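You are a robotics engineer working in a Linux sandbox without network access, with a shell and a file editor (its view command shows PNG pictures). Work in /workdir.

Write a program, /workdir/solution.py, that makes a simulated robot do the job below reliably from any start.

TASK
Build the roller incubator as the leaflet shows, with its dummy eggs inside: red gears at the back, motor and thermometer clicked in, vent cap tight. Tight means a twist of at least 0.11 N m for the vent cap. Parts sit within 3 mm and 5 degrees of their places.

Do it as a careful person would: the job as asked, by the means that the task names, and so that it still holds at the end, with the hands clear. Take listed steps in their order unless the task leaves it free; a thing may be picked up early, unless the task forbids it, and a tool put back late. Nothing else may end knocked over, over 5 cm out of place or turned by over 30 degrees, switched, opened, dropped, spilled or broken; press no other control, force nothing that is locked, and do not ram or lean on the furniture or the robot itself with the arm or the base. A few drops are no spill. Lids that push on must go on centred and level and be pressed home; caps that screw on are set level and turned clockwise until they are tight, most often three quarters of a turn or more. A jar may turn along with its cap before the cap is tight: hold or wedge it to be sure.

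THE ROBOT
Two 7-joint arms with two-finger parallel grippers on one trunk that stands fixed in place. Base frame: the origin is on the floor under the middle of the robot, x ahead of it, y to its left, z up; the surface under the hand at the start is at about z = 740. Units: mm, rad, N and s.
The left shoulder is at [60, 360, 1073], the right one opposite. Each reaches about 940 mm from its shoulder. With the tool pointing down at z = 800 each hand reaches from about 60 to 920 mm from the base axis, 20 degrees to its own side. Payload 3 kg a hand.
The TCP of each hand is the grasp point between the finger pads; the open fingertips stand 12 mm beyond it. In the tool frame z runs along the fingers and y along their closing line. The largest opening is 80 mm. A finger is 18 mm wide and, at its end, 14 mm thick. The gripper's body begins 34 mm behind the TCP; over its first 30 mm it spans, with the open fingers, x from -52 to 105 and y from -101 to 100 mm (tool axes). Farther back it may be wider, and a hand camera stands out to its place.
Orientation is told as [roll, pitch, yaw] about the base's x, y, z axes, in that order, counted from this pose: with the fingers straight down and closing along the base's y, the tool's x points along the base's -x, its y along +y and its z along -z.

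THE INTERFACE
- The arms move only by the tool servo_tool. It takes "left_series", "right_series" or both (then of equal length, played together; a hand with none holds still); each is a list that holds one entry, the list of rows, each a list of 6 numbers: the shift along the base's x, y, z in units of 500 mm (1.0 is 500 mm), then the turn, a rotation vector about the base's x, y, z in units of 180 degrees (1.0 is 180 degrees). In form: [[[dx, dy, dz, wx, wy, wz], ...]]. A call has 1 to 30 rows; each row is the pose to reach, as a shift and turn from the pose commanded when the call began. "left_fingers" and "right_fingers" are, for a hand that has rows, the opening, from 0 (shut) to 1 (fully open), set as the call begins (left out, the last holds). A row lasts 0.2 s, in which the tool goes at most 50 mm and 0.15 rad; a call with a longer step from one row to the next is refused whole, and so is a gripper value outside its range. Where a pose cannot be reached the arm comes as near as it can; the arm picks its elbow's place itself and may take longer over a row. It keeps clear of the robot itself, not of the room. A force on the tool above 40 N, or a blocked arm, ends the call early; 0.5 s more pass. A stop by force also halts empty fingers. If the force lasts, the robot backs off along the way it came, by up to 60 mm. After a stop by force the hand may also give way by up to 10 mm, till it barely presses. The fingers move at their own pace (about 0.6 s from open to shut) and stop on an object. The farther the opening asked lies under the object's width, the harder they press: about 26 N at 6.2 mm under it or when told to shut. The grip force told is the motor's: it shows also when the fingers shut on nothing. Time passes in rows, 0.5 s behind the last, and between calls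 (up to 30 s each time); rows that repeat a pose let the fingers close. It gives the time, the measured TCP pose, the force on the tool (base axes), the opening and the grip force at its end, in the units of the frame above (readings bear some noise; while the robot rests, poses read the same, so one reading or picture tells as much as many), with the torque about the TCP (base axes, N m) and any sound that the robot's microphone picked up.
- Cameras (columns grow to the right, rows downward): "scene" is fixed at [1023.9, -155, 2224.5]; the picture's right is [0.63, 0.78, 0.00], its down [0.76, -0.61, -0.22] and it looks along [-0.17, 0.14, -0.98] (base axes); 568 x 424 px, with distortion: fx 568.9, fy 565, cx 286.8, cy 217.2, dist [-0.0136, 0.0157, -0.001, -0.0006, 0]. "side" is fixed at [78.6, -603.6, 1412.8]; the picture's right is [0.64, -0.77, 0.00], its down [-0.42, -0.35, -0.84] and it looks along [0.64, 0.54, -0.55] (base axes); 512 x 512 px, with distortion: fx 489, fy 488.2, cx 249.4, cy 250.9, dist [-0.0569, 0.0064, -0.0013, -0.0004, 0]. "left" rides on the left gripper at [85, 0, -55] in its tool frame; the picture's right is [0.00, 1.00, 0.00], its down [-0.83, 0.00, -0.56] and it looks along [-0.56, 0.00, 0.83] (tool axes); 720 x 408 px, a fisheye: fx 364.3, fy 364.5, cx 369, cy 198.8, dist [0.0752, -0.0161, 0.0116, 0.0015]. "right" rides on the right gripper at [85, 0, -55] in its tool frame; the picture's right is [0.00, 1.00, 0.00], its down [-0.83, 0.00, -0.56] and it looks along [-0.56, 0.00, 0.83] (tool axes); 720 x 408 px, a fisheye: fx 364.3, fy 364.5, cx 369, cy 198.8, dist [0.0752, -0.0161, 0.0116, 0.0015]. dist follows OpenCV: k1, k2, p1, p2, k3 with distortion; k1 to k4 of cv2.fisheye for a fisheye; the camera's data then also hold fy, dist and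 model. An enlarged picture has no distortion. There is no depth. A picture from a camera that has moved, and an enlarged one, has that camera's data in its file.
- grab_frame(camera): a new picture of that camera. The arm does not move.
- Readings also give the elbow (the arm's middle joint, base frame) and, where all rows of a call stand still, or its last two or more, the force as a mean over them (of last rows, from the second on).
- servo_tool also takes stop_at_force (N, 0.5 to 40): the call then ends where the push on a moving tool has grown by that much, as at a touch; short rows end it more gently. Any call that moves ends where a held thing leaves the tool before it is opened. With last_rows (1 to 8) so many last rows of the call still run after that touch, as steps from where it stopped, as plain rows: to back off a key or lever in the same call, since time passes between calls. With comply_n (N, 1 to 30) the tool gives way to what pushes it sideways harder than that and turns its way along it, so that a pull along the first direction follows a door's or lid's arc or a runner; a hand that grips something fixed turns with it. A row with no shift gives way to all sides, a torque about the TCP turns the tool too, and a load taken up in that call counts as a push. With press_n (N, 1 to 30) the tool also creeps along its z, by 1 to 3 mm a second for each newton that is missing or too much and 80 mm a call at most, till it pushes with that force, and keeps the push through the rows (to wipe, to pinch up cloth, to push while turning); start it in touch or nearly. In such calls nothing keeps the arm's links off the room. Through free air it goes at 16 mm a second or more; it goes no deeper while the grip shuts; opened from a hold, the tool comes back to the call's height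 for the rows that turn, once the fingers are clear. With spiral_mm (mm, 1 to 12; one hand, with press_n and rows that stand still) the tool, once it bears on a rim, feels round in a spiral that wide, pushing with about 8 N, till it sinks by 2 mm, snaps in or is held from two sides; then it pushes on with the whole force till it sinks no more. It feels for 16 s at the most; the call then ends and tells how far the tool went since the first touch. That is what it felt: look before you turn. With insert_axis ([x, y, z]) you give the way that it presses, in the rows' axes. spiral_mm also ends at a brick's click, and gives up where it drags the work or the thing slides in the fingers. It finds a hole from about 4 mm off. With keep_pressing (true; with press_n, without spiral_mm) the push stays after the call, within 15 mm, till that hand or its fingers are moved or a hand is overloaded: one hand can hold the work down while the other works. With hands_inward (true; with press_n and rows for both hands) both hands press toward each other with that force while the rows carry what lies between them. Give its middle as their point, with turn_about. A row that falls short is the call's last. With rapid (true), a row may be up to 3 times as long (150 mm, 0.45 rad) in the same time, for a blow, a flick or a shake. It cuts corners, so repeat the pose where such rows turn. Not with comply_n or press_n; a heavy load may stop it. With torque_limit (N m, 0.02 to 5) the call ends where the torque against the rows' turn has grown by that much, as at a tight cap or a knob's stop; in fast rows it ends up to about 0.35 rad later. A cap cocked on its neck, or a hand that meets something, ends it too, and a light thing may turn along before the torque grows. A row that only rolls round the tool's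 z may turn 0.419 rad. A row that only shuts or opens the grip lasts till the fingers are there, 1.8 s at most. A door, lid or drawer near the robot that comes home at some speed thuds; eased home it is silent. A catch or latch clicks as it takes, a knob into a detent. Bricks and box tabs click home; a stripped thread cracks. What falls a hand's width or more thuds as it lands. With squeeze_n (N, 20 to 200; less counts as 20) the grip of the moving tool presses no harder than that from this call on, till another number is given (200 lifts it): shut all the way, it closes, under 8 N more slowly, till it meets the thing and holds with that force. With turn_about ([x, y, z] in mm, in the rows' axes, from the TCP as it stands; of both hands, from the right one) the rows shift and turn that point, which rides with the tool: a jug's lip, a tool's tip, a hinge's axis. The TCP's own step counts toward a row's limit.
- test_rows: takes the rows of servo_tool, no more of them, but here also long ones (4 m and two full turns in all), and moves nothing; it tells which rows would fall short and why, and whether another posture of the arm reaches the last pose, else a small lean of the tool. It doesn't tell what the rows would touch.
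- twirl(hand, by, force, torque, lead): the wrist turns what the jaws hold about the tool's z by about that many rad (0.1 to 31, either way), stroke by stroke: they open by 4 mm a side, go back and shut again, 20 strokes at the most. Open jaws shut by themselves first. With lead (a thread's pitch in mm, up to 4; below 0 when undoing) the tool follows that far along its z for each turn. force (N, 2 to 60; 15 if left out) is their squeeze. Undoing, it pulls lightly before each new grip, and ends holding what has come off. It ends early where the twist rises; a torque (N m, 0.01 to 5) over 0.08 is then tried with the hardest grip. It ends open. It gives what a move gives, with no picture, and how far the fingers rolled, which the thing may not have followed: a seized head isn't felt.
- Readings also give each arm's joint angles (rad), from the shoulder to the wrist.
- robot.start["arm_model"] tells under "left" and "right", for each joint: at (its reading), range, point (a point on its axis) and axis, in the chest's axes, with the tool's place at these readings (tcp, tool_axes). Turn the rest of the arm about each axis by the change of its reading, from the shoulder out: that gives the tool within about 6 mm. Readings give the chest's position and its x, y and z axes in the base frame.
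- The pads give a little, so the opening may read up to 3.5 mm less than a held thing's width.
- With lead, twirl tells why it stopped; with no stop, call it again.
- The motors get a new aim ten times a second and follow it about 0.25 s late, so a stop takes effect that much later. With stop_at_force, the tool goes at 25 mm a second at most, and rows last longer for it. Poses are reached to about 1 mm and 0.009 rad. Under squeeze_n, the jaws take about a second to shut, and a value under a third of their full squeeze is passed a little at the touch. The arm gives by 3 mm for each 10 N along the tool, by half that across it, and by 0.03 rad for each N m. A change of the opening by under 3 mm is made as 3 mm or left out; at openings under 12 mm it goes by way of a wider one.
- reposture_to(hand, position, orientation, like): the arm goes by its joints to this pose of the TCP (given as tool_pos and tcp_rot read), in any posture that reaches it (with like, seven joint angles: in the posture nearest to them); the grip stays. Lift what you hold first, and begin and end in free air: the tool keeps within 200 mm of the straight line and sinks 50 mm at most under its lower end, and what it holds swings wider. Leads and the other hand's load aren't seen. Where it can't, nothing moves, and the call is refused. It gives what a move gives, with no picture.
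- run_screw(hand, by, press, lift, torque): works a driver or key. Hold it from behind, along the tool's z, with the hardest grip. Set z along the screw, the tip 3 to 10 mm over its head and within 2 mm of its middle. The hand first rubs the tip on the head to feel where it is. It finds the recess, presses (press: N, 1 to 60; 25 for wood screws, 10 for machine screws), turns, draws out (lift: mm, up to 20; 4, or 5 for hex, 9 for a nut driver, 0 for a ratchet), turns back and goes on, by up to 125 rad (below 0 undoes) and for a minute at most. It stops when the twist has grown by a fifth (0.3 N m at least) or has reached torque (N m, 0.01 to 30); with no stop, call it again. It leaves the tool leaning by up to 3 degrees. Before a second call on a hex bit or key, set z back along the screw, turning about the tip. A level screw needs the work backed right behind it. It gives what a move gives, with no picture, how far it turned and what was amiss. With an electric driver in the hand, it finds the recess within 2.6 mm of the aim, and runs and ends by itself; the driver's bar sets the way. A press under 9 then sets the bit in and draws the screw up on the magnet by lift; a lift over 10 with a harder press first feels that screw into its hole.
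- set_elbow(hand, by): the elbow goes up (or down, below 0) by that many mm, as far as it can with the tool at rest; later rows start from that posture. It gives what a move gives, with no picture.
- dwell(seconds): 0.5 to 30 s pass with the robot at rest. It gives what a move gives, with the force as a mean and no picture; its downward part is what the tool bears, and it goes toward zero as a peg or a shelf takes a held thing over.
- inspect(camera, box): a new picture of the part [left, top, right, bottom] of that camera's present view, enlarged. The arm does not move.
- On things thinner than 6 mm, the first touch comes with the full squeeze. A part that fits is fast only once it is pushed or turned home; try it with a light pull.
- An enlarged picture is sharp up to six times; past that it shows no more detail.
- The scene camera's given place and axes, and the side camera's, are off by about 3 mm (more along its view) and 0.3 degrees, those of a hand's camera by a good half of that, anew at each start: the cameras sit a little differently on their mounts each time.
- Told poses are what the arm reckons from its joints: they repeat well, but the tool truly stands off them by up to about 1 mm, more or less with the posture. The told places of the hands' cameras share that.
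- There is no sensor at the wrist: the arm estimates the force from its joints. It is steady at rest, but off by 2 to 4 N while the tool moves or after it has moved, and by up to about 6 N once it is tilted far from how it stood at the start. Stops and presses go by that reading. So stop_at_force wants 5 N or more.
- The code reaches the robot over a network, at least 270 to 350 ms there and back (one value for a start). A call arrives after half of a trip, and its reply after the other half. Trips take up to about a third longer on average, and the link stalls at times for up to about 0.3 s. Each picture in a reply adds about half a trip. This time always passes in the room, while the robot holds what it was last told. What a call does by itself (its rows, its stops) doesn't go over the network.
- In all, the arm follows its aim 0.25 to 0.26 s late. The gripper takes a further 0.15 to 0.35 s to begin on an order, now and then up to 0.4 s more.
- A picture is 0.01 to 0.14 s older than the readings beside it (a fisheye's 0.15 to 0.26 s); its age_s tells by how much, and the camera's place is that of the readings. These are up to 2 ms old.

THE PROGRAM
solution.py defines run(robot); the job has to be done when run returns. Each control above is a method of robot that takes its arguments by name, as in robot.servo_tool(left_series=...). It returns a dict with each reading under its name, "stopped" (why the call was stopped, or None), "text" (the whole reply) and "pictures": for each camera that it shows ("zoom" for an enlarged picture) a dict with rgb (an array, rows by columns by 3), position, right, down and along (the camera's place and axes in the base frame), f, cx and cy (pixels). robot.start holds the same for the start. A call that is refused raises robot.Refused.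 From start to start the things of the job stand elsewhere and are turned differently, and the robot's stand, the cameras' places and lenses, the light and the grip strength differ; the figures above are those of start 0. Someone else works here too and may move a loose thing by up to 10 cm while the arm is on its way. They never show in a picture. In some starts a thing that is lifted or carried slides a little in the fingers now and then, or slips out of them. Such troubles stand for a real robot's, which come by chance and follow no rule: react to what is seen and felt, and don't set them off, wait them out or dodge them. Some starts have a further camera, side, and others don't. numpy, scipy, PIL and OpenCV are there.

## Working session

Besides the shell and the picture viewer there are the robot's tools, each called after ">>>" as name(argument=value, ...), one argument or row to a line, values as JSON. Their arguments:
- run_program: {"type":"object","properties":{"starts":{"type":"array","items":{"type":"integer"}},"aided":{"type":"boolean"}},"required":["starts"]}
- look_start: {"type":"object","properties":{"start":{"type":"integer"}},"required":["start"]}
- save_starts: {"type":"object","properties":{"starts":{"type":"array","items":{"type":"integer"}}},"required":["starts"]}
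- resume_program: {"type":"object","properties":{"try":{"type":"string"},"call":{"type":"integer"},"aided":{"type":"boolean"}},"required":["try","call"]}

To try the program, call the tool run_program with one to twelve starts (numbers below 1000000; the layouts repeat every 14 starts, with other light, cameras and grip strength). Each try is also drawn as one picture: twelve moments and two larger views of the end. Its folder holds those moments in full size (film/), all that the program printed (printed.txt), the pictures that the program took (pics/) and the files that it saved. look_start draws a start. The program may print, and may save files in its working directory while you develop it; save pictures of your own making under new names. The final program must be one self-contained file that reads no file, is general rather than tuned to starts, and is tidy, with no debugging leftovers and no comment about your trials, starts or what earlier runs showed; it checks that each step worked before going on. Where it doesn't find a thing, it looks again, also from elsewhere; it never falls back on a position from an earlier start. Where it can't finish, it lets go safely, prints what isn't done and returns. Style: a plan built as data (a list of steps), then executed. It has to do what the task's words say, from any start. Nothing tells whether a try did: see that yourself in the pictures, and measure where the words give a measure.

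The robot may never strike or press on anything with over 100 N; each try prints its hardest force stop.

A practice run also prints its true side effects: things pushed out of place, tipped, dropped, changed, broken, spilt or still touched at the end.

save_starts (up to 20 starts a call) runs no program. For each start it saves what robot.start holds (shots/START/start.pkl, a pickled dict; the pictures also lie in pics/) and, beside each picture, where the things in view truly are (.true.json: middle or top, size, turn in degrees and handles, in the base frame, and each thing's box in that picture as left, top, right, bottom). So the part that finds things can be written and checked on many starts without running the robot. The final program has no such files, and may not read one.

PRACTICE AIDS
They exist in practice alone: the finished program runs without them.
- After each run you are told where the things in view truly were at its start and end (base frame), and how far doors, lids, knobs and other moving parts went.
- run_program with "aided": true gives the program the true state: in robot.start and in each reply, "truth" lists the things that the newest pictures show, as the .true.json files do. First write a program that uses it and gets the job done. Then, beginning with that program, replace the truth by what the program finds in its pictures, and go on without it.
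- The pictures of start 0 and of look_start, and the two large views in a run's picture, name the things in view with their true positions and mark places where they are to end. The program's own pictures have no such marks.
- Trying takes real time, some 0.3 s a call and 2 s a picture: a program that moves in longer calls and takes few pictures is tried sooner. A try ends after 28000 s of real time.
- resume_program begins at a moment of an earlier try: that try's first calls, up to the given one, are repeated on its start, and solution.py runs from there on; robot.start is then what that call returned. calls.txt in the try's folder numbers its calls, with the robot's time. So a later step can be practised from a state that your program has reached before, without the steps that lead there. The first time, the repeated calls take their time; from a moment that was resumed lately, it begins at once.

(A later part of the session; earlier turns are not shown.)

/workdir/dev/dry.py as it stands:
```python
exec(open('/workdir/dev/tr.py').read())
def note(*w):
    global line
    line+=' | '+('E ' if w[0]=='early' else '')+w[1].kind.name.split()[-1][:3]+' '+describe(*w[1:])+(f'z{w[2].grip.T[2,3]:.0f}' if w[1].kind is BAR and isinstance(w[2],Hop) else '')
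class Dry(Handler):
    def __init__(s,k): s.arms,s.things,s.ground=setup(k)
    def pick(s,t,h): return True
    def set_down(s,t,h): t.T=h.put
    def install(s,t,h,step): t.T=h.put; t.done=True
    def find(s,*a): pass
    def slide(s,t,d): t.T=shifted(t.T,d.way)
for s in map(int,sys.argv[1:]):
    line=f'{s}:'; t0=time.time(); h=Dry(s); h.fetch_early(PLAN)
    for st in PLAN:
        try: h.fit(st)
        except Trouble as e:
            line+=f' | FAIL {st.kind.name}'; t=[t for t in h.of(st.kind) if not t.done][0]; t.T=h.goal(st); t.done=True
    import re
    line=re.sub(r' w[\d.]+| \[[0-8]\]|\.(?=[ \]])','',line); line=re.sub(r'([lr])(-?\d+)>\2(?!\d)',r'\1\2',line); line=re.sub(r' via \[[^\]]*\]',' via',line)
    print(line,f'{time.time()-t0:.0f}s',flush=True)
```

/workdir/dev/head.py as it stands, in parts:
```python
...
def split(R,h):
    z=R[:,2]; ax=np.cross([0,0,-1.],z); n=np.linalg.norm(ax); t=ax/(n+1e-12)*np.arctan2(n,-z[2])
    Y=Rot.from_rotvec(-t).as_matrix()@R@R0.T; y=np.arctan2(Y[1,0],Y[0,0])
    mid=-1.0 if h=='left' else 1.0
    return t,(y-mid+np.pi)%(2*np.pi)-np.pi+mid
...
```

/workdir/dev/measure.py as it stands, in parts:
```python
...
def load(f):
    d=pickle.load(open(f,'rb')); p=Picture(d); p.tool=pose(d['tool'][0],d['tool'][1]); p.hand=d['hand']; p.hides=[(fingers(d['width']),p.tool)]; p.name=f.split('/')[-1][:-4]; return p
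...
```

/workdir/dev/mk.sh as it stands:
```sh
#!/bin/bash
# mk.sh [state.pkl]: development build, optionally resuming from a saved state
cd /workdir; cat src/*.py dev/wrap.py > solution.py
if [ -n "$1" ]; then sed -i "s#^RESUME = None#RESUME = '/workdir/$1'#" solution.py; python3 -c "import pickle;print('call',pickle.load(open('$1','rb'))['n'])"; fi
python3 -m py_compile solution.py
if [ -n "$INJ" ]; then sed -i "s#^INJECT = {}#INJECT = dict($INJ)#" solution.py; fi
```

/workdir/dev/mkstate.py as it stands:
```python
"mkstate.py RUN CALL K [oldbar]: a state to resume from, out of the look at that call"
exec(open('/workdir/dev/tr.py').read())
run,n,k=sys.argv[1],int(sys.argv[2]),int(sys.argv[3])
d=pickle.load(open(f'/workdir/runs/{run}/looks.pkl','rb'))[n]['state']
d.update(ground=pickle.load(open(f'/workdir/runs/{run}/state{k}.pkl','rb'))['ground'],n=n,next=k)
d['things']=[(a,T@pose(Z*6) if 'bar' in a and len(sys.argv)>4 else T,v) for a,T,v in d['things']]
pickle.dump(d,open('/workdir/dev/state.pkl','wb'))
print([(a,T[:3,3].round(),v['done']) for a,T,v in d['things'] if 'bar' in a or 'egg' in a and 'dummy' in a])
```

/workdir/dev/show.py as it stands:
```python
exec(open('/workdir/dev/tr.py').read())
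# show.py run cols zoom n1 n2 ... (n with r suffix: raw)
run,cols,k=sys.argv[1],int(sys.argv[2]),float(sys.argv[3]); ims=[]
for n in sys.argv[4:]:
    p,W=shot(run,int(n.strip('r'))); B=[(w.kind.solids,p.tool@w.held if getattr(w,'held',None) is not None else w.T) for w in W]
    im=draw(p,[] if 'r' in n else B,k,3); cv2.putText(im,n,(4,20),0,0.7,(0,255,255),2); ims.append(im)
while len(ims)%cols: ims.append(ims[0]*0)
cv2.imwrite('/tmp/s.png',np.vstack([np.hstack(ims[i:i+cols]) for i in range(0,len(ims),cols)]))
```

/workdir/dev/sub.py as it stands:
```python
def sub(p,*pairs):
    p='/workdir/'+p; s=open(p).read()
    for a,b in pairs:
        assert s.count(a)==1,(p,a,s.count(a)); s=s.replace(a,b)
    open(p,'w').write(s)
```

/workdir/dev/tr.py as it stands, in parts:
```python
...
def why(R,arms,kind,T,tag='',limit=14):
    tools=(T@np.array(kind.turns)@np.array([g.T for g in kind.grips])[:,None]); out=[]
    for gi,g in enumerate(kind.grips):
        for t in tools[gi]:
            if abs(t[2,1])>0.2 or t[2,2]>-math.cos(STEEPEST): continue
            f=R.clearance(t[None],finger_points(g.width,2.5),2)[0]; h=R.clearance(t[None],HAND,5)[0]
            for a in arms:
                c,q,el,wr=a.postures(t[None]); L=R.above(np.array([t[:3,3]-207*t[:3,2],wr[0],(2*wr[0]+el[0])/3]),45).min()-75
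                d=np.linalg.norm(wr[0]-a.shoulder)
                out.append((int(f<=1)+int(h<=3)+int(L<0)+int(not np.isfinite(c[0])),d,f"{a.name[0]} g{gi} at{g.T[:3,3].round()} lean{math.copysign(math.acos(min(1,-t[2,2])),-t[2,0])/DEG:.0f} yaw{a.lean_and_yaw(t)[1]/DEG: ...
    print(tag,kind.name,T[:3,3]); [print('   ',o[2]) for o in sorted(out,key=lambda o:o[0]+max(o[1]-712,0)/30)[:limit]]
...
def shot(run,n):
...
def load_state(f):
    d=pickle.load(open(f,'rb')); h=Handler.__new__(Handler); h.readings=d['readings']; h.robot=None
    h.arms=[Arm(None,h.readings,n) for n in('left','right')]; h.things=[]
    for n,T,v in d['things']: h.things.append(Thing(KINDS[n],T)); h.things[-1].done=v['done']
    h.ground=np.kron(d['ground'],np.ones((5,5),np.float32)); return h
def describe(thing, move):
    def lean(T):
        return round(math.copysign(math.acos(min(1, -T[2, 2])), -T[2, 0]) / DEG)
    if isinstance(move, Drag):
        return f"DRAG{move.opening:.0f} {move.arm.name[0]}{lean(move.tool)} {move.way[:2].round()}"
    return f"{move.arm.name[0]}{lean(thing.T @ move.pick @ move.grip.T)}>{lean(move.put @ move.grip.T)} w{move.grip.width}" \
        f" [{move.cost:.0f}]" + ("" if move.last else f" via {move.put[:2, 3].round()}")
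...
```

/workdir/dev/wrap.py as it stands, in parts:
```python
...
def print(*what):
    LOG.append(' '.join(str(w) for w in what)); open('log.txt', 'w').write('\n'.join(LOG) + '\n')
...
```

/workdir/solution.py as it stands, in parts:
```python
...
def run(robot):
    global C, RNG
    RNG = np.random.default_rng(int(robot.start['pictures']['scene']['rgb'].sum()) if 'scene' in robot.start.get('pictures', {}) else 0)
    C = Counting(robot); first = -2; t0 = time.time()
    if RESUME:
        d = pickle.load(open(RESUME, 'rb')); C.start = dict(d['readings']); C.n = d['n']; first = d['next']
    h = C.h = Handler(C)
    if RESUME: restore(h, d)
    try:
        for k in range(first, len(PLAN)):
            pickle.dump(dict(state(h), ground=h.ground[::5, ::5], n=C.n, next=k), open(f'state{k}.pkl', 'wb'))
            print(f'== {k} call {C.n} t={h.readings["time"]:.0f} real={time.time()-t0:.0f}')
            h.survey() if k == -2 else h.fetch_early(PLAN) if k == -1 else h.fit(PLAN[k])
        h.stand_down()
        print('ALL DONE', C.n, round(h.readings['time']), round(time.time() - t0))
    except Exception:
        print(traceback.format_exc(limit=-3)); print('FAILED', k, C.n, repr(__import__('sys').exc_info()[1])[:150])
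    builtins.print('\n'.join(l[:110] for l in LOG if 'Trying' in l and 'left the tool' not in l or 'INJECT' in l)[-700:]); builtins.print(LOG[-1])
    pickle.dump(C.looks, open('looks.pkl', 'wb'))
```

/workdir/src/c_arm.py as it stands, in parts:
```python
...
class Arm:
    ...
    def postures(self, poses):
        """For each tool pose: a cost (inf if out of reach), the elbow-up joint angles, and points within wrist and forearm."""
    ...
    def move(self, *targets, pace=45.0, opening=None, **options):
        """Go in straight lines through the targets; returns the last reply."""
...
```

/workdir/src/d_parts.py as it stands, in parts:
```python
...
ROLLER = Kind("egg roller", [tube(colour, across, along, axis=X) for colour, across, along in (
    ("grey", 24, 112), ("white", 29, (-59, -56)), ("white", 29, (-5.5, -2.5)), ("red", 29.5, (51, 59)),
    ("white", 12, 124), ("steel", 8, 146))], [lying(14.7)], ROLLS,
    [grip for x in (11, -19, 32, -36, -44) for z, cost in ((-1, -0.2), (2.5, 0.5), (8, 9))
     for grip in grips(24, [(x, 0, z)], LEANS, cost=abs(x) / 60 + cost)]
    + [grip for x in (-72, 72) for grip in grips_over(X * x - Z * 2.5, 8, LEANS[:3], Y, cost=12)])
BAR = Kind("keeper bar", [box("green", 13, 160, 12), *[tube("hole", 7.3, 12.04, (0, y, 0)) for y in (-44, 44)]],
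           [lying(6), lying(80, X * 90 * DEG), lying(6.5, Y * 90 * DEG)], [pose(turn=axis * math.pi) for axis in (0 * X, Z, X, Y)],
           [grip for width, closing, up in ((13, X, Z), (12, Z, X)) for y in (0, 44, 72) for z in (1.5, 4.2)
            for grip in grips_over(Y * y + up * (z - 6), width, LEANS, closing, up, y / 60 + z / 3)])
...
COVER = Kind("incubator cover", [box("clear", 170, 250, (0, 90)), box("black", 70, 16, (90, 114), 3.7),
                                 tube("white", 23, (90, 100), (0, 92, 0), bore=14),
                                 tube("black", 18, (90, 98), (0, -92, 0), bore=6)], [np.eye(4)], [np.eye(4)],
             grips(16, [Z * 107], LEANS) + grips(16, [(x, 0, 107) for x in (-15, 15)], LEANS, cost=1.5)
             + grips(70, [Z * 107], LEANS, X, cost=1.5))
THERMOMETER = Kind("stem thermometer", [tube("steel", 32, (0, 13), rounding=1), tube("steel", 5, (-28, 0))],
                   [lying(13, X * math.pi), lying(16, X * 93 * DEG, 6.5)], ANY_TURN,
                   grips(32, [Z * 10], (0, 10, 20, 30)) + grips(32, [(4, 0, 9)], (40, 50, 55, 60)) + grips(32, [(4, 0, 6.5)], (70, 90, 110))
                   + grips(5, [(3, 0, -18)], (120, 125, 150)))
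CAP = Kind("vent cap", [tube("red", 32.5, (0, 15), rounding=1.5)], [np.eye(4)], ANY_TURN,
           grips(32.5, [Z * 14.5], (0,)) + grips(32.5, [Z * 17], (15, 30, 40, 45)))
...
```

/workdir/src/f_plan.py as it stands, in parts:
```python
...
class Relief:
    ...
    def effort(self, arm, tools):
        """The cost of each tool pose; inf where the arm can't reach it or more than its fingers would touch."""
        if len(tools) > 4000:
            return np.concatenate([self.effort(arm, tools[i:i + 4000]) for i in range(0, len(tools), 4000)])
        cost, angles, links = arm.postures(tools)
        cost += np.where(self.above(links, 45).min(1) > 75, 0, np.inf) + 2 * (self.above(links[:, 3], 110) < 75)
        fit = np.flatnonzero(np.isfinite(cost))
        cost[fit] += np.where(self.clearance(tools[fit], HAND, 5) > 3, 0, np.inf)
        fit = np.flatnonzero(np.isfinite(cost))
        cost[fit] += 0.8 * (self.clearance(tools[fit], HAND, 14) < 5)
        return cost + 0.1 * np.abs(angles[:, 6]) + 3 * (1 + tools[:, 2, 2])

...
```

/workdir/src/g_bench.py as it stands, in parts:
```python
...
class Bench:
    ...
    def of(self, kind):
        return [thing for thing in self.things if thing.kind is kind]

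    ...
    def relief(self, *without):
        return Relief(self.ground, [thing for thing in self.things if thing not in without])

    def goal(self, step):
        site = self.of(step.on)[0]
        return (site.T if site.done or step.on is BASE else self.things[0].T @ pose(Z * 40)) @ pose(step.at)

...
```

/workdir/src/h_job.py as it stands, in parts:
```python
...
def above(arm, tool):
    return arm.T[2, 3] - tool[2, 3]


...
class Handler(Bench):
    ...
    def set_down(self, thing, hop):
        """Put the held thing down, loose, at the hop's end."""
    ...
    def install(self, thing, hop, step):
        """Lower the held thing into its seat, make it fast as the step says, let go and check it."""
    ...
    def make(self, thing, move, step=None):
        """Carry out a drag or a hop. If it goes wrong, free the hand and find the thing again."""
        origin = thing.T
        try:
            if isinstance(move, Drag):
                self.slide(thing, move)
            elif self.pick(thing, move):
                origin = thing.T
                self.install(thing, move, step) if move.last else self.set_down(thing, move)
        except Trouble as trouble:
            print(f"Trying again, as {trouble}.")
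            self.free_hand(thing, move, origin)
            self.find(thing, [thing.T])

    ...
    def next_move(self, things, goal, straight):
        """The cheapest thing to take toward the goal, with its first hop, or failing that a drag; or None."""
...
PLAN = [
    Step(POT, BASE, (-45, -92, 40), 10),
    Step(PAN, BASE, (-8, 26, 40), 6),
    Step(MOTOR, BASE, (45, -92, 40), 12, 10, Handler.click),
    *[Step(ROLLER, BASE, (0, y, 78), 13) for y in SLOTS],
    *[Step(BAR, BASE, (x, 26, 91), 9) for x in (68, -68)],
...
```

```bash
cd /workdir; export OMP_NUM_THREADS=1 OPENBLAS_NUM_THREADS=1; python3 - <<'E'
exec(open('/workdir/dev/sub.py').read())
sub('src/h_job.py',
('''                self.install(thing, move, step) if move.last else self.set_down(thing, move)
''','''                self.install(thing, move, step) if move.last else self.set_down(thing, move)
                thing.setbacks[:] = 0
'''))
sub('dev/tr.py',('''c,q,el,wr=a.postures(t[None]); L=R.above(np.array([t[:3,3]-207*t[:3,2],wr[0],(2*wr[0]+el[0])/3]),45).min()-75''','''c,q,lk=a.postures(t[None]); wr=lk[:,1]; L=R.above(lk[0],45).min()-75'''))
E
cp /tmp/dry.txt /tmp/dry_old.txt; (python3 dev/dry.py 0 1 2 3 4 5 6 > /tmp/d0.txt 2>&1 & python3 dev/dry.py 7 8 9 10 11 12 13 > /tmp/d1.txt 2>&1; wait); cat /tmp/d0.txt /tmp/d1.txt > /tmp/dry.txt; python3 - <<'E'
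import re,difflib
old={l.split(':')[0]:l for l in open('/tmp/dry_old.txt')}
for l in open('/tmp/dry.txt'):
    k=l.split(':')[0]; a=re.sub(r' \d+s$','',old.get(k,'').strip()).split(' | '); b=re.sub(r' \d+s$','',l.strip()).split(' | ')
    print(k,len(b)-1,l.split()[-1],[(a[i1:i2],b[j1:j2]) for op,i1,i2,j1,j2 in difflib.SequenceMatcher(None,a,b).get_opcodes() if op!='equal'])
E
```

```text
0 19 24s []
1 21 21s [(['E bar DRAG0 l-40 [-140    0]', 'E cap DRAG80 l30 [ 0 40]', 'E cap DRAG0 l30 [ 0 40]', 'E cap l30 via'], ['E bar DRAG0 l-20 [-140    0]', 'E cap DRAG80 l25 [ 0 40]', 'E cap DRAG80 l-20 [-49  49]']), (['rol r0 [13] via', 'rol r-20'], ['rol r0 [12] via', 'rol l0']), ([], ['cap l30 [9] via'])]
2 19 18s []
3 22 32s []
4 21 30s []
5 20 17s []
6 20 27s []
7 18 27s []
8 23 44s []
9 18 20s []
10 20 28s []
11 22 29s []
12 20 22s []
13 19 14s []
```

```bash
cd /workdir; export OMP_NUM_THREADS=1 OPENBLAS_NUM_THREADS=1; sed -i 's/2 \* (self.above(links\[:, 3\], 110) < 75)/2 * (self.above(links[:, 3], 110) < 30)/' src/f_plan.py; python3 dev/dry.py 1 > /tmp/d0.txt 2>&1 & cat > /tmp/t.py <<'E'
exec(open('/workdir/dev/tr.py').read())
def note(*w): pass
h=load_state('/workdir/runs/024_start117/state13.pkl'); t=h.of(THERMOMETER)[0]
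for i in range(2):
    t,m=h.next_move([t],h.goal(PLAN[13]),False); print(describe(t,m), m.put[:3,2])
    for T in (t.T@m.pick@m.grip.T,m.put@m.grip.T): lk=m.arm.postures(T[None])[2]; print('   ',lk[0,3].round(),h.relief(t).above(lk[0,3],110))
    t.T=m.put
h=load_state('/workdir/runs/024_start119/state5.pkl'); st=PLAN[5]
for i in range(4):
    ts=[t for t in h.of(ROLLER) if not t.done]
    if not ts: break
    t,m=h.next_move(ts,h.goal(st),False); print(t.T[:3,3].round(),describe(t,m),m.grip.T[:3,3]); t.T=m.put
    if m.last: t.done=True; st=PLAN[6]
E
python3 /tmp/t.py; wait; cat /tmp/d0.txt; grep "^1:" /tmp/dry_old.txt
```

```text
l-55>32 w5 [13] via [660. 446.] [ 0.   -1.   -0.05]
    [728. 354. 992.] 220.36827869813783
    [ 648.  468. 1002.] 262.23533419703404
l-53>40 w32 [6] [0.01 0.   1.  ]
    [537. 287. 904.] 164.23378492897848
    [543.  15. 976.] 236.41132729438038
[ 829. -200.  771.] r28>30 w24 [18] [-36.   0.   8.]
[ 838. -227.  764.] r0>0 w24 [15] via [ 660. -420.] [32.  0. -1.]
[ 660. -420.  755.] r-30>-30 w24 [9] [-36.    0.    2.5]
1: | E bar DRAG0 l-20 [-140    0] | E cap DRAG80 l25 [ 0 40] | E cap DRAG80 l-20 [-49  49] | pot r0 | pan l10 | mot r30>-60 | rol r10 | rol r10 | rol r14>10 | rol r0 [12] via | rol l0 | bar l-20 [10]z13 | bar l30 [15] viaz10 | bar r20z10 | egg r-30 | egg r20 | egg r10 | cov l0 | the r30>-60 | cap l30 [9] via | cap l0 22s
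1: | E bar DRAG0 l-40 [-140    0] | E cap DRAG80 l30 [ 0 40] | E cap DRAG0 l30 [ 0 40] | E cap l30 via | pot r0 | pan l10 | mot r30>-60 | rol r10 | rol r10 | rol r14>10 | rol r0 [13] via | rol r-20 | bar l-20 [10]z13 | bar l30 [15] viaz10 | bar r20z10 | egg r-30 | egg r20 | egg r10 | cov l0 | the r30>-60 | cap l0 14s
```

```bash
cd /workdir; export OMP_NUM_THREADS=1 OPENBLAS_NUM_THREADS=1; python3 - <<'E'
exec(open('/workdir/dev/sub.py').read())
sub('src/f_plan.py',
('''np.where(self.above(links, 45).min(1) > 75, 0, np.inf) + 2''','''np.where((self.above(links, 45) > (75, 75, 75, 50)).all(1), 0, np.inf) + 2'''))
E
python3 dev/dry.py 1 > /tmp/d0.txt 2>&1 & cat > /tmp/t.py <<'E'
exec(open('/workdir/dev/tr.py').read())
def note(*w): pass
for run in ('023_start101','024_start113'):
    L=pickle.load(open(f'/workdir/runs/{run}/looks.pkl','rb'))
    for n,l in L.items():
        if 23<n<110:
            p,W=shot(run,n); h=load_state(f'/workdir/runs/{run}/state0.pkl'); h.things=W; lk=p.arm.postures(p.tool[None])[2]
            print(n,p.arm.name[0],lk[0,3].round(),h.relief().above(lk[0],45).round(),h.relief().above(lk[0,3],110).round(),end=' | ') if h.relief().above(lk[0,3],110)<120 else 0
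    print(); print([(w.kind.name,w.T[:2,3].round()) for w in h.things if w.kind in(COVER,CAP,BAR)])
E
python3 /tmp/t.py; wait; cat /tmp/d0.txt; grep "early" runs/023_start101/log.txt runs/024_start113/log.txt
```

```text
[('incubator cover', array([ 809., -172.]))]
32 l [672. 192. 947.] [171. 261. 287. 122.] 113.0 | 
[('incubator cover', array([790., 452.])), ('vent cap', array([856., 224.])), ('keeper bar', array([623., -65.])), ('keeper bar', array([716., 306.]))]
1: | E bar DRAG0 l-40 [-140    0] | E cap DRAG80 l30 [ 0 40] | E cap DRAG0 l30 [ 0 40] | E cap DRAG0 l-30 [-28  28] | pot r0 | pan l10 | mot r30>-60 | rol r10 | rol r10 | rol r14>10 | rol r0 [12] via | rol l0 | bar l-20 [10]z13 | bar l30 [15] viaz10 | bar r20z10 | egg r-30 | egg r20 | egg r10 | cov l0 | the r30>-60 | cap l30 [9] via | cap l0 23s
runs/023_start101/log.txt: 150 early turning motor DRAG0 r30 [-70.   0.]
runs/023_start101/log.txt: 163 early incubator cover DRAG0 l40 [-28. -28.]
runs/024_start113/log.txt:  30 early keeper bar DRAG0 l-40 [-140.    0.]
runs/024_start113/log.txt:  41 early vent cap DRAG80 l30 [ 0. 40.]
runs/024_start113/log.txt:  53 early vent cap DRAG80 l-20 [-61.  35.]
```

```bash
cd /workdir; dev/mk.sh runs/024_start119/state5.pkl
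```

```text
call 163
```

>>> resume_program(
  try="024_start119",
  call=163,
  aided=true,
)

```text
start 119: the program ran to its end; ended at 1153 s after 283 calls; force stops 0; side effects: none; picture: runs/025_start119/film.png
truly, at the start (base frame, mm): water pan middle [695.0, 492.0, 750.0], turned -59.0 degrees; wick pot middle [645.0, -301.0, 763.0], turned -157.0 degrees; egg roller middle [847.0, -139.0, 764.0], turned -95.0 degrees; egg roller middle [843.0, -183.0, 764.0], turned -95.0 degrees; egg roller middle [839.0, -228.0, 764.0], turned -95.0 degrees; egg roller middle [835.0, -271.0, 764.0], turned -95.0 degrees; keeper bar middle [597.0, 371.0, 746.0], turned -91.0 degrees; keeper bar middle [607.0, -148.0, 746.0], turned -111.0 degrees; dummy egg middle [701.0, -99.0, 765.0], turned -94.0 degrees; dummy egg middle [697.0, -159.0, 765.0], turned -94.0 degrees; dummy egg middle [692.0, -218.0, 765.0], turned -94.0 degrees; incubator cover middle [930.0, 507.0, 797.0], turned 22.0 degrees; turning motor middle [662.0, -382.0, 757.0], turned -135.0 degrees; vent cap middle [614.0, 128.0, 747.0], turned 20.0 degrees; stem thermometer middle [766.0, 348.0, 760.0], turned 89.0 degrees; thermometer stand middle [683.0, 372.0, 756.0], turned -90.0 degrees
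truly, at the end (base frame, mm): water pan middle [755.0, 121.0, 790.0], turned -90.0 degrees; wick pot middle [717.0, 4.0, 803.0], turned -160.0 degrees; egg roller middle [763.0, 54.0, 818.0], turned -90.0 degrees; egg roller middle [764.0, 142.0, 818.0], turned 90.0 degrees; egg roller middle [763.0, 188.0, 818.0], turned 90.0 degrees; egg roller middle [764.0, 100.0, 818.0], turned -90.0 degrees; keeper bar middle [695.0, 122.0, 831.0], turned -90.0 degrees; keeper bar middle [831.0, 121.0, 831.0], turned 90.0 degrees; dummy egg middle [733.0, 165.0, 839.0], turned -91.0 degrees; dummy egg middle [789.0, 121.0, 840.0], turned -90.0 degrees; dummy egg middle [733.0, 77.0, 839.0], turned -91.0 degrees; incubator cover middle [763.0, 95.0, 837.0], turned -90.0 degrees; turning motor middle [808.0, 3.0, 804.0], turned -90.0 degrees; vent cap middle [763.0, 187.0, 878.0], turned 20.0 degrees; stem thermometer middle [763.0, 3.0, 871.0], turned -155.0 degrees; thermometer stand middle [683.0, 372.0, 756.0], turned -90.0 degrees

ALL DONE 446 1153 793
```

```bash
cd /workdir; export OMP_NUM_THREADS=1 OPENBLAS_NUM_THREADS=1; sed -n 1,32p runs/025_start119/log.txt | cut -c1-150; python3 - <<'E'
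import pickle
L=pickle.load(open('runs/025_start119/looks.pkl','rb')); print(list(L)[:30])
E
```

```text
== 5 call 163 t=421 real=0
 163 move egg roller r28>30 w24 [18]
 165   sees egg roller 0.67 [ 0.6  0.9 -0. ] 0.3
 169   grip False [ 0.   0.2 -0.5] 23.0 24 [-1.4 -0.9  1.7]
 174   in hand 51 0.57 [0.2 0.  0.3] 0.0
 174    TRUE-est [ 0.8  0.1 -0.1] yaw 89.0 tilt 90
 174   site 0.45 [ 0.6  0.1 -0. ]
 176   set [ 0.2 -0.4  1.7] [0.1 0.3 1.7] 23.0
 181   left 0.7 [ 0.9 -0.2  0. ] [ 0.   0.4 -0.1]
 181    TRUE-est [ 1.2 -0.6  0. ] yaw 90.0 tilt 90
== 6 call 181 t=466 real=55
 181 move egg roller r0>0 w24 [15] via [ 660. -420.]
 183   sees egg roller 0.74 [ 1.6  1.7 -0. ] 0.2
 187   grip False [ 0.2 -0.2  0. ] 23.0 24 [-0.3  2.1  1.4]
 191   in hand 83 0.3 [0. 0. 0.] 0.7
 191    TRUE-est [0.3 0.4 0.9] yaw -75.0 tilt 90
 193   set [ 0.3  0.  -0. ] [-0.2  1.9  0.4] 23.0
 198   sees egg roller 0.74 [ 0.4  0.4 -0. ] 0.4
 198 move egg roller r-30>-30 w24 [9]
 200   sees egg roller 0.7 [ 0.4  0.4 -0. ] 0.2
 204   grip False [-0.3 -0.1 -0.1] 23.0 24 [-0.2  2.1 -1.2]
 210   in hand 163 0.77 [0. 0. 0.] 0.0
 210    TRUE-est [-0.   1.1  0.7] yaw 91.0 tilt 90
 210   site 0.38 [-0.2 -1.5  0.1]
 212   set [-0.2  0.4  0.3] [ 0.3 -0.5  3. ] 23.0
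 217   left 0.76 [-0.3 -1.3 -0.1] [0.  0.1 0.4]
 217    TRUE-est [ 0.1 -0.6  0. ] yaw 90.0 tilt 90
== 7 call 217 t=540 real=138
 217 move keeper bar l-30>-30 w13 [5]
 222   sees keeper bar 0.88 [-0.  0.  0.] 0.1
 226   grip False [-0.1 -0.3 -0.1] 12.5 13 [-0.9 -0.1  2.8]
      #229 servo_tool stopped: stopped in row 4 (left hand): the held thing left the tool [array([614. , 352. , 825.3]), array([ 480.2, -399.7, 1099.9
[165, 170, 174, 181, 183, 188, 191, 198, 200, 205, 210, 217, 222, 227, 237, 239, 241, 244, 249, 254, 261, 265, 270, 274, 281, 283, 286, 288, 292, 297]
```

```bash
cd /workdir; export OMP_NUM_THREADS=1 OPENBLAS_NUM_THREADS=1; python3 dev/show.py 025_start119 2 1 165r 217r 281r 297r
```

```text
(no output)
```

View /tmp/s.png

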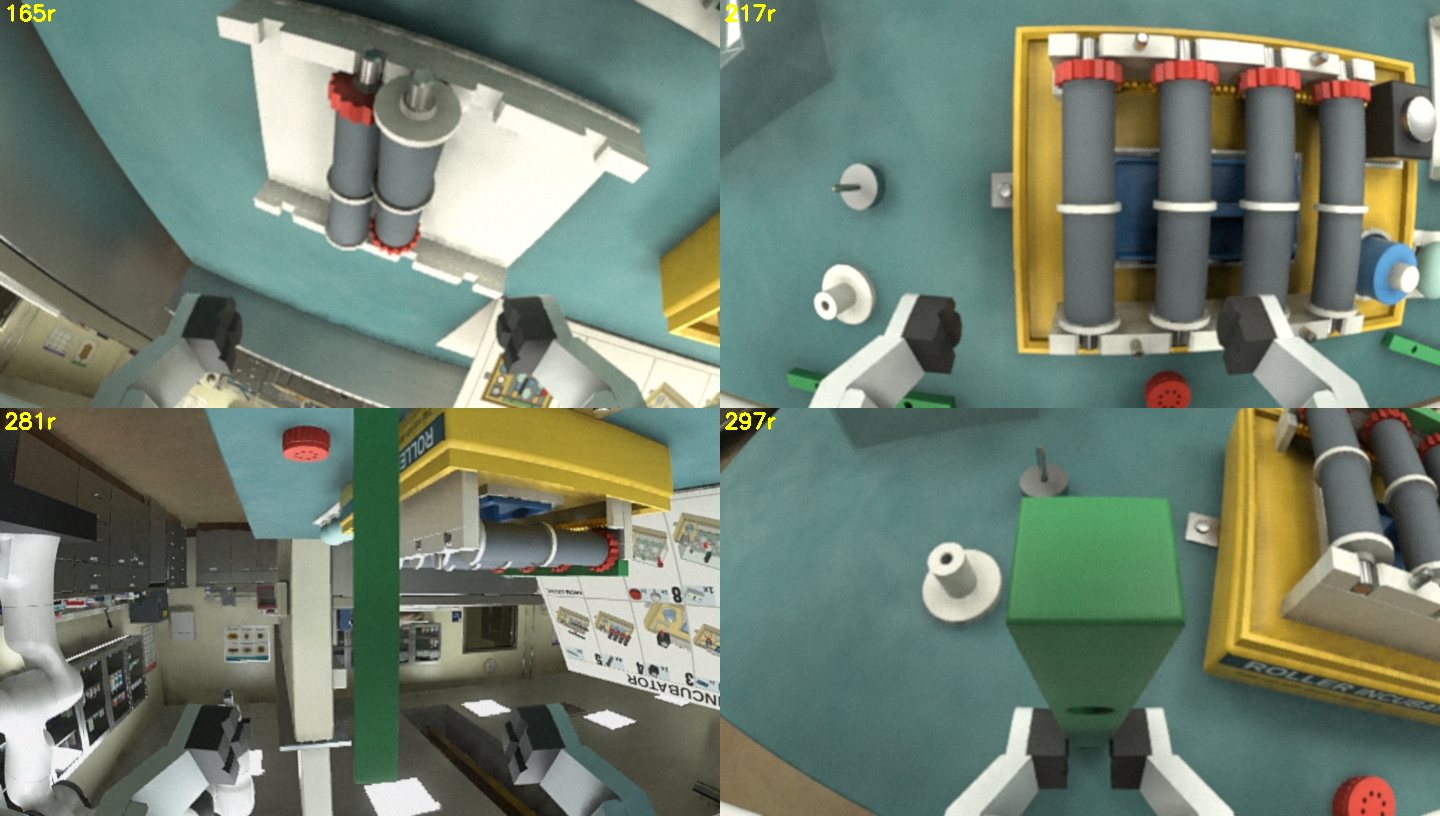

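```bash
cd /workdir; dev/mk.sh runs/024_start117/state13.pkl
```

```text
call 474
```

>>> resume_program(
  try="024_start117",
  call=474,
  aided=true,
)

```text
start 117: the program ran to its end; ended at 1249 s after 60 calls; force stops 0; side effects: none; picture: runs/026_start117/film.png
truly, at the start (base frame, mm): water pan middle [762.0, 543.0, 750.0], turned -99.0 degrees; wick pot middle [664.0, -393.0, 763.0], turned 16.0 degrees; egg roller middle [829.0, -166.0, 764.0], turned -84.0 degrees; egg roller middle [833.0, -210.0, 764.0], turned -84.0 degrees; egg roller middle [838.0, -255.0, 764.0], turned -84.0 degrees; egg roller middle [842.0, -297.0, 764.0], turned -84.0 degrees; keeper bar middle [609.0, 222.0, 746.0], turned 91.0 degrees; keeper bar middle [586.0, 30.0, 746.0], turned 114.0 degrees; dummy egg middle [703.0, -170.0, 765.0], turned -90.0 degrees; dummy egg middle [703.0, -230.0, 765.0], turned -90.0 degrees; dummy egg middle [703.0, -290.0, 765.0], turned -90.0 degrees; incubator cover middle [964.0, 448.0, 797.0], turned 138.0 degrees; turning motor middle [781.0, -450.0, 757.0], turned -5.0 degrees; vent cap middle [676.0, 228.0, 747.0], turned 173.0 degrees; stem thermometer middle [786.0, 270.0, 760.0], turned 33.0 degrees; thermometer stand middle [683.0, 322.0, 756.0], turned -90.0 degrees
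truly, at the end (base frame, mm): water pan middle [754.0, 71.0, 790.0], turned -90.0 degrees; wick pot middle [719.0, -47.0, 803.0], turned 83.0 degrees; egg roller middle [764.0, 93.0, 818.0], turned -90.0 degrees; egg roller middle [764.0, 4.0, 818.0], turned -90.0 degrees; egg roller middle [764.0, 138.0, 818.0], turned 90.0 degrees; egg roller middle [763.0, 50.0, 818.0], turned -90.0 degrees; keeper bar middle [831.0, 71.0, 831.0], turned 90.0 degrees; keeper bar middle [696.0, 71.0, 831.0], turned 90.0 degrees; dummy egg middle [732.0, 27.0, 839.0], turned 88.0 degrees; dummy egg middle [732.0, 115.0, 839.0], turned -90.0 degrees; dummy egg middle [787.0, 71.0, 840.0], turned 89.0 degrees; incubator cover middle [762.0, 44.0, 837.0], turned -90.0 degrees; turning motor middle [808.0, -47.0, 804.0], turned -90.0 degrees; vent cap middle [762.0, 136.0, 878.0], turned -157.0 degrees; stem thermometer middle [762.0, -48.0, 871.0], turned -94.0 degrees; thermometer stand middle [683.0, 315.0, 756.0], turned -90.0 degrees

ALL DONE 534 1249 297
```

```bash
cd /workdir; cat > dev/moved2.py <<'E'
"when did things that the robot was not handling move?"
import pickle,glob,sys,numpy as np
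for f in sorted(sum((glob.glob(f'/workdir/runs/{r}*/looks.pkl') for r in sys.argv[1:]),[])):
    last={}; out=[]
    for n,l in pickle.load(open(f,'rb')).items():
        for o in l['truth'] or ():
            if 'stand' in o['name'] or 'rack' in o['name'] or 'cradle' in o['name']:
                c=np.array(o['centre']); p=last.get(o['name'])
                if p and np.linalg.norm(c-p[1])>2: out.append(f"{o['name']} {p[0]}-{n} {c-p[1]}")
                last[o['name']]=(n,c)
    if out: print(f.split('/')[-2],out)
E
python3 dev/moved2.py 023 024 026; grep -n -B2 -A12 "INJECT incubator" runs/024_start117/log.txt | cut -c1-160; cat runs/026_start117/log.txt | cut -c1-150 | head -30
```

```text
024_start117 ['thermometer stand 442-451 [ 0. -7.  0.]']
188- 389   sees incubator cover 0.86 [ 0.6 -0.8 -0. ] 0.3
189- 393   grip False [-0.5 -0.4  0.2] 16.1 16 [ 3.6 -1.8 -0.2]
190:INJECT incubator cover 397 [927.  457.4 872.1] 0.0 False
191-Trying again, as the left arm was stopped: the held thing left the tool.
192- 402   flat [(0.0, array([927., 457., 740.]))] askew [(0.0, array([927., 457., 740.]))]
193- 402 find incubator cover 0.0 [927.  457.4 785. ] [-0.  0.  1.]
194- 412 leads [(0.85, array([930., 455.])), (0.59, array([930., 455.])), (0.4, array([904., 417.]))] [array([1044.,  468.]), array([934., 542.]), array([928., 
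195- 417 find incubator cover 0.84 [930.2 455.2 785. ] [0. 0. 1.]
196- 417    TRUE-est [-0.2 -0.2 -0. ] yaw 138.0 tilt 0
197- 417 move incubator cover l-40>-40 w16 [14] via [760. 440.]
198- 420   sees incubator cover 0.86 [-0.3 -0.4 -0. ] 0.2
199- 424   grip False [ 0.   0.1 -0.5] 16.1 16 [ 3.2 -1.   0.7]
200- 428   in hand 226 0.88 [0. 0. 0.] 0.0
201- 428    TRUE-est [-0.1 -0.  -0.2] yaw 180.0 tilt 0
202- 430   set [ 0.2 -0.3  0.2] [ 1.   1.3 -3.3] 16.1
== 13 call 474 t=1028 real=0
 474 move stem thermometer l-55>32 w5 [13] via [660. 446.]
 477   sees stem thermometer 0.9 [-0.4 -0.2  0. ] 0.0
 481   grip False [-0.   0.  -0.2] 4.4 5 [ 2.  -1.8  1.9]
 487    TRUE-est [0.1 0.5 0.3] yaw -180.0 tilt 93
 489   set [ 0.   1.1 -0.3] [ 1.2 -0.5 -0.7] 4.4
 494   sees stem thermometer 0.76 [-0.7  1.6  0. ] 0.4
 494 move stem thermometer l-53>40 w32 [6]
 496   sees stem thermometer 0.65 [-0.1 -0.1 -0. ] 1.1
 500   grip False [ 0.3 -0.1  0.3] 30.4 32 [1.  0.  1.8]
 506   in hand 78 0.6 [-0.2  0.  -0.3] 0.0
 506    TRUE-est [0.7 0.2 0.2] yaw -94.0 tilt 1
 506   site 0.75 [-0.5  0.3  0.1]
 508   set [ 0.1 -0.2 10.2] [ 2.8 -2.   0.4] 30.4
      #509 servo_tool: the left tool went since the first touch: [-2.3, 0.5, -4.0]
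 509   press [-2.3  0.2  6.2] [-0.  -0.2  0.6] [ 9.8 -8.   6.6]
      #510 servo_tool: the left tool went since the first touch: [0.6, -0.3, -7.8]
      #510 servo_tool: heard: snap
      #510 servo_tool stopped: stopped in row 3 (left hand): it sank and bears again, or is held from two sides [array([756.9, -46. , 885.6]), array([
 510   press [-1.6 -0.  -1.5] [ 0.5 -0.   3.6] [ 1.2 -3.   2.3]
== 14 call 514 t=1132 real=143
 514 move vent cap l0>0 w32.5 [4]
 516   sees vent cap 0.86 [ 0.7 -0.4 -0. ] 0.0
 520   grip False [-0.2  0.2  0.1] 32.0 32.5 [ 1.6  1.1 -0.3]
 524   in hand 77 0.48 [0. 0. 0.] 0.0
 524    TRUE-est [-0.  -0.5  0.4] yaw -157.0 tilt 0
 524   site 0.77 [-1.   0.3  0.1]
 526   set [ 0.4 -0.1  6.5] [-0.1  0.4  2.6] 32.0
 527   twirl [-0.8 -1.1  1.7] [-0.  -0.4 -0.1] 12.008
      #528 twirl stopped: the twist at the wrist rose to the torque asked for [array([762.2, 136.1, 885.6]), array([ 480.2, -399.6, 1099.7])]
```

```bash
cd /workdir; export OMP_NUM_THREADS=1 OPENBLAS_NUM_THREADS=1; sed -n 188,225p runs/024_start117/log.txt | cut -c1-170; python3 - <<'E'
import pickle,numpy as np
L=pickle.load(open('runs/024_start117/looks.pkl','rb'))
for n,l in L.items():
    if 395<n<475: r=l['state']['readings']; print(n,l['hand'],np.round(r['left_tool_pos']),np.round(r['left_tcp_rot'],2),[o['centre'] for o in l['truth'] if 'stand' in o['name'] or 'cover' in o['name']])
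E
```

```text
 389   sees incubator cover 0.86 [ 0.6 -0.8 -0. ] 0.3
 393   grip False [-0.5 -0.4  0.2] 16.1 16 [ 3.6 -1.8 -0.2]
INJECT incubator cover 397 [927.  457.4 872.1] 0.0 False
Trying again, as the left arm was stopped: the held thing left the tool.
 402   flat [(0.0, array([927., 457., 740.]))] askew [(0.0, array([927., 457., 740.]))]
 402 find incubator cover 0.0 [927.  457.4 785. ] [-0.  0.  1.]
 412 leads [(0.85, array([930., 455.])), (0.59, array([930., 455.])), (0.4, array([904., 417.]))] [array([1044.,  468.]), array([934., 542.]), array([928., 406.]), array(
 417 find incubator cover 0.84 [930.2 455.2 785. ] [0. 0. 1.]
 417    TRUE-est [-0.2 -0.2 -0. ] yaw 138.0 tilt 0
 417 move incubator cover l-40>-40 w16 [14] via [760. 440.]
 420   sees incubator cover 0.86 [-0.3 -0.4 -0. ] 0.2
 424   grip False [ 0.   0.1 -0.5] 16.1 16 [ 3.2 -1.   0.7]
 428   in hand 226 0.88 [0. 0. 0.] 0.0
 428    TRUE-est [-0.1 -0.  -0.2] yaw 180.0 tilt 0
 430   set [ 0.2 -0.3  0.2] [ 1.   1.3 -3.3] 16.1
 435   sees incubator cover 0.87 [ 0.6 -0.1 -0. ] 0.2
 435 move incubator cover l0>0 w16 [3]
 437   sees incubator cover 0.81 [-0.2  0.1  0. ] 0.0
 441   grip False [-0.3 -0.3 -0. ] 16.1 16 [-0.3  0.3 -0.8]
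      #444 servo_tool stopped: stopped in row 3 (left hand): the held thing left the tool [array([761.2, 439.5, 909. ]), array([ 480.2, -399.9, 1099.7])]
Trying again, as the left arm was stopped: stopped in row 3 (left hand): the held thing left the tool; the commanded pose is now the measured one.
 455 find incubator cover 0.83 [757.8 431.6 785. ] [0. 0. 1.]
 455    TRUE-est [ 0.2  0.4 -0. ] yaw -175.0 tilt 0
 455 move incubator cover l0>0 w16 [3]
 458   sees incubator cover 0.81 [-0. -0.  0.] 0.1
 462   grip False [-0.3 -0.1 -0.3] 16.1 16 [-0.1 -0.2  0.6]
 467   in hand 244 0.81 [-0.   0.   0.3] 0.0
 467    TRUE-est [ 0.1 -0.4  0.4] yaw -90.0 tilt 0
 467   site 0.0 [0. 0. 0.]
 469   set [ 0.3  0.1 -0.3] [1.1 1.4 3.8] 16.1
 474   left 0.81 [ 0.3  0.4 -0. ] [-0.   0.3  0.1]
 474    TRUE-est [ 0.6 -0.2 -0.2] yaw -90.0 tilt 0
== 13 call 474 t=1028 real=1328
 474 move stem thermometer l-55>32 w5 [13] via [760. 426.]
 477   sees stem thermometer 0.9 [-0.6 -0.1  0. ] 0.0
 481   grip False [ 0.4  0.1 -1. ] 4.4 5 [ 1.8 -1.7  1. ]
 487    TRUE-est [ 0.3  0.2 -0.6] yaw -180.0 tilt 93
 489   set [ 0.9 -0.3 -0.1] [1.5 0.6 0.9] 4.4
405 left [ 690.  431. 1079.] [-0.    0.18  0.  ] [[930.0, 455.0, 797.0], [683.0, 322.0, 756.0]]
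407 left [ 659.  200. 1081.] [0.   0.17 0.  ] [[930.0, 455.0, 797.0], [683.0, 322.0, 756.0]]
410 right [ 480.  400. 1099.] [0. 0. 0.] [[930.0, 455.0, 797.0]]
412 right [ 480.  400. 1099.] [0. 0. 0.] [[930.0, 455.0, 797.0]]
415 left [ 818.  504. 1000.] [ 0.   -0.09 -0.42] [[930.0, 455.0, 797.0], [683.0, 322.0, 756.0]]
417 left [831. 383. 999.] [ 0.   -0.09  0.63] [[930.0, 455.0, 797.0], [683.0, 322.0, 756.0]]
420 left [930. 455. 918.] [-0.    0.7  -2.31] [[930.0, 455.0, 797.0], [683.0, 322.0, 756.0]]
425 left [930. 455. 846.] [ 0.    0.7  -2.31] [[930.0, 455.0, 797.0], [683.0, 322.0, 756.0]]
428 left [761. 440. 869.] [ 0.    0.7  -1.57] [[761.0, 440.0, 819.0], [683.0, 322.0, 756.0]]
435 left [760. 440. 917.] [-0.    0.7  -1.57] [[760.0, 440.0, 797.0], [683.0, 322.0, 756.0]]
437 left [761. 440. 917.] [ 0.    0.   -1.57] [[760.0, 440.0, 797.0], [683.0, 322.0, 756.0]]
442 left [760. 440. 847.] [ 0.    0.   -1.56] [[760.0, 440.0, 797.0], [683.0, 322.0, 756.0]]
451 left [ 696.  492. 1017.] [-0.    0.08 -0.67] [[758.0, 432.0, 797.0], [683.0, 315.0, 756.0]]
453 left [ 709.  374. 1017.] [0.   0.09 0.9 ] [[758.0, 432.0, 797.0], [683.0, 315.0, 756.0]]
455 left [ 750.  415. 1060.] [0.   0.35 1.16] [[758.0, 432.0, 797.0], [683.0, 315.0, 756.0]]
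458 left [758. 432. 917.] [-0.   -0.   -1.47] [[758.0, 432.0, 797.0], [683.0, 315.0, 756.0]]
463 left [758. 432. 847.] [-0.   -0.   -1.47] [[758.0, 432.0, 797.0], [683.0, 315.0, 756.0]]
467 left [762.  46. 917.] [-0.  0.  0.] [[762.0, 45.0, 867.0], [683.0, 315.0, 756.0]]
474 left [763.  45. 957.] [ 0. -0.  0.] [[763.0, 45.0, 837.0]]
```

```bash
cd /workdir; export OMP_NUM_THREADS=1 OPENBLAS_NUM_THREADS=1; python3 dev/mkstate.py 024_start112 166 2; dev/mk.sh dev/state.pkl; sed -i 's/for k in range(first, len(PLAN)):/for k in range(first, 3):/' solution.py
```

```text
[('dummy egg', array([ 698., -326.,  765.]), False), ('dummy egg', array([ 695., -265.,  765.]), False), ('dummy egg', array([ 692., -206.,  765.]), False), ('keeper bar', array([ 621., -165.,  746.]), False), ('keeper bar', array([580., 111., 746.]), False)]
call 166
```

>>> resume_program(
  try="024_start112",
  call=166,
  aided=true,
)

```text
start 112: the program ran to its end; ended at 485 s after 40 calls; force stops 0; side effects: none; picture: runs/027_start112/film.png
truly, at the start (base frame, mm): water pan middle [612.0, 380.0, 750.0], turned -91.0 degrees; wick pot middle [613.0, -357.0, 763.0], turned 40.0 degrees; egg roller middle [825.0, -163.0, 764.0], turned -85.0 degrees; egg roller middle [828.0, -207.0, 764.0], turned -85.0 degrees; egg roller middle [832.0, -252.0, 764.0], turned -85.0 degrees; egg roller middle [835.0, -294.0, 764.0], turned -85.0 degrees; keeper bar middle [618.0, 40.0, 746.0], turned -81.0 degrees; keeper bar middle [621.0, -165.0, 746.0], turned -98.0 degrees; dummy egg middle [692.0, -206.0, 765.0], turned -87.0 degrees; dummy egg middle [695.0, -266.0, 765.0], turned -87.0 degrees; dummy egg middle [699.0, -326.0, 765.0], turned -87.0 degrees;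 incubator cover middle [859.0, 351.0, 797.0], turned -86.0 degrees; turning motor middle [884.0, -411.0, 757.0], turned -173.0 degrees; vent cap middle [654.0, 238.0, 747.0], turned -164.0 degrees; stem thermometer middle [711.0, 378.0, 762.0], turned 144.0 degrees; egg cradle middle [695.0, -266.0, 745.0], turned -87.0 degrees
truly, at the end (base frame, mm): water pan middle [756.0, 72.0, 790.0], turned 90.0 degrees; wick pot middle [718.0, -46.0, 803.0], turned 37.0 degrees; egg roller middle [825.0, -163.0, 764.0], turned -85.0 degrees; egg roller middle [828.0, -207.0, 764.0], turned -85.0 degrees; egg roller middle [832.0, -252.0, 764.0], turned -85.0 degrees; egg roller middle [835.0, -294.0, 764.0], turned -85.0 degrees; keeper bar middle [580.0, 110.0, 746.0], turned -82.0 degrees; keeper bar middle [621.0, -165.0, 746.0], turned -98.0 degrees; dummy egg middle [692.0, -206.0, 765.0], turned -87.0 degrees; dummy egg middle [695.0, -266.0, 765.0], turned -87.0 degrees; dummy egg middle [699.0, -326.0, 765.0], turned -87.0 degrees; incubator cover middle [859.0, 351.0, 797.0], turned -86.0 degrees; turning motor middle [808.0, -47.0, 804.0], turned -90.0 degrees; vent cap middle [654.0, 238.0, 747.0], turned -164.0 degrees; stem thermometer middle [711.0, 378.0, 762.0], turned 144.0 degrees; thermometer stand middle [685.0, 358.0, 756.0], turned -99.0 degrees

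ALL DONE 206 485 88
```

```bash
cd /workdir; cut -c1-190 runs/027_start112/log.txt
```

```text
== 2 call 166 t=393 real=0
 166 move turning motor r-50>40 w44 [6]
 168   sees turning motor 0.83 [ 0.5  0.3 -0. ] 0.1
 172   grip False [ 0.7  0.4 -0.2] 43.9 44 [-0.4  0.8 -0.1]
      #174 servo_tool stopped: stopped in row 4 (right hand): the held thing left the tool [array([ 480. ,  399.8, 1099.9]), array([ 757.5, -445.2,  794.5])]
Trying again, as the right arm was stopped: stopped in row 4 (right hand): the held thing left the tool; the commanded pose is now the measured one.
 186 find turning motor 0.75 [ 765.1 -455.1  757. ] [-0.2  1.   0. ]
 186    TRUE-est [0.6 0.2 0. ] yaw 102.0 tilt 90
 186 move turning motor r-55>35 w44 [6]
 188   sees turning motor 0.82 [-0.6 -0.5 -0. ] 0.7
 192   grip False [ 0.2 -0.  -0.1] 43.9 44 [-1.1  0.3 -0.5]
 197   in hand 103 0.59 [0. 0. 0.] 0.0
 197    TRUE-est [-0.1  0.3  0.2] yaw -90.0 tilt 0
 197   site 0.45 [-0.2 -0.5  0.3]
 199   set [0.5 0.1 1. ] [-0.5 -0.2  0.5] 43.9
      #200 servo_tool: the right tool went since the first touch: [-0.1, -0.2, -1.2]
      #200 servo_tool: heard: snap
      #200 servo_tool stopped: stopped in row 3 (right hand): it sank and bears again, or is held from two sides [array([ 479.9,  399.8, 1100. ]), array([808.1, -57.6, 815.8])]
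 200   press [ 0.6 -0.  -0.3] [ 1.6 -0.1  0.4] [-2.1  1.1  1. ]
ALL DONE 206 485 88
```

```bash
cd /workdir; dev/mk.sh; grep -n "^INJECT\|^RESUME" solution.py; cp -r src src_028
```

```text
1756:RESUME = None
1757:INJECT = {}
```

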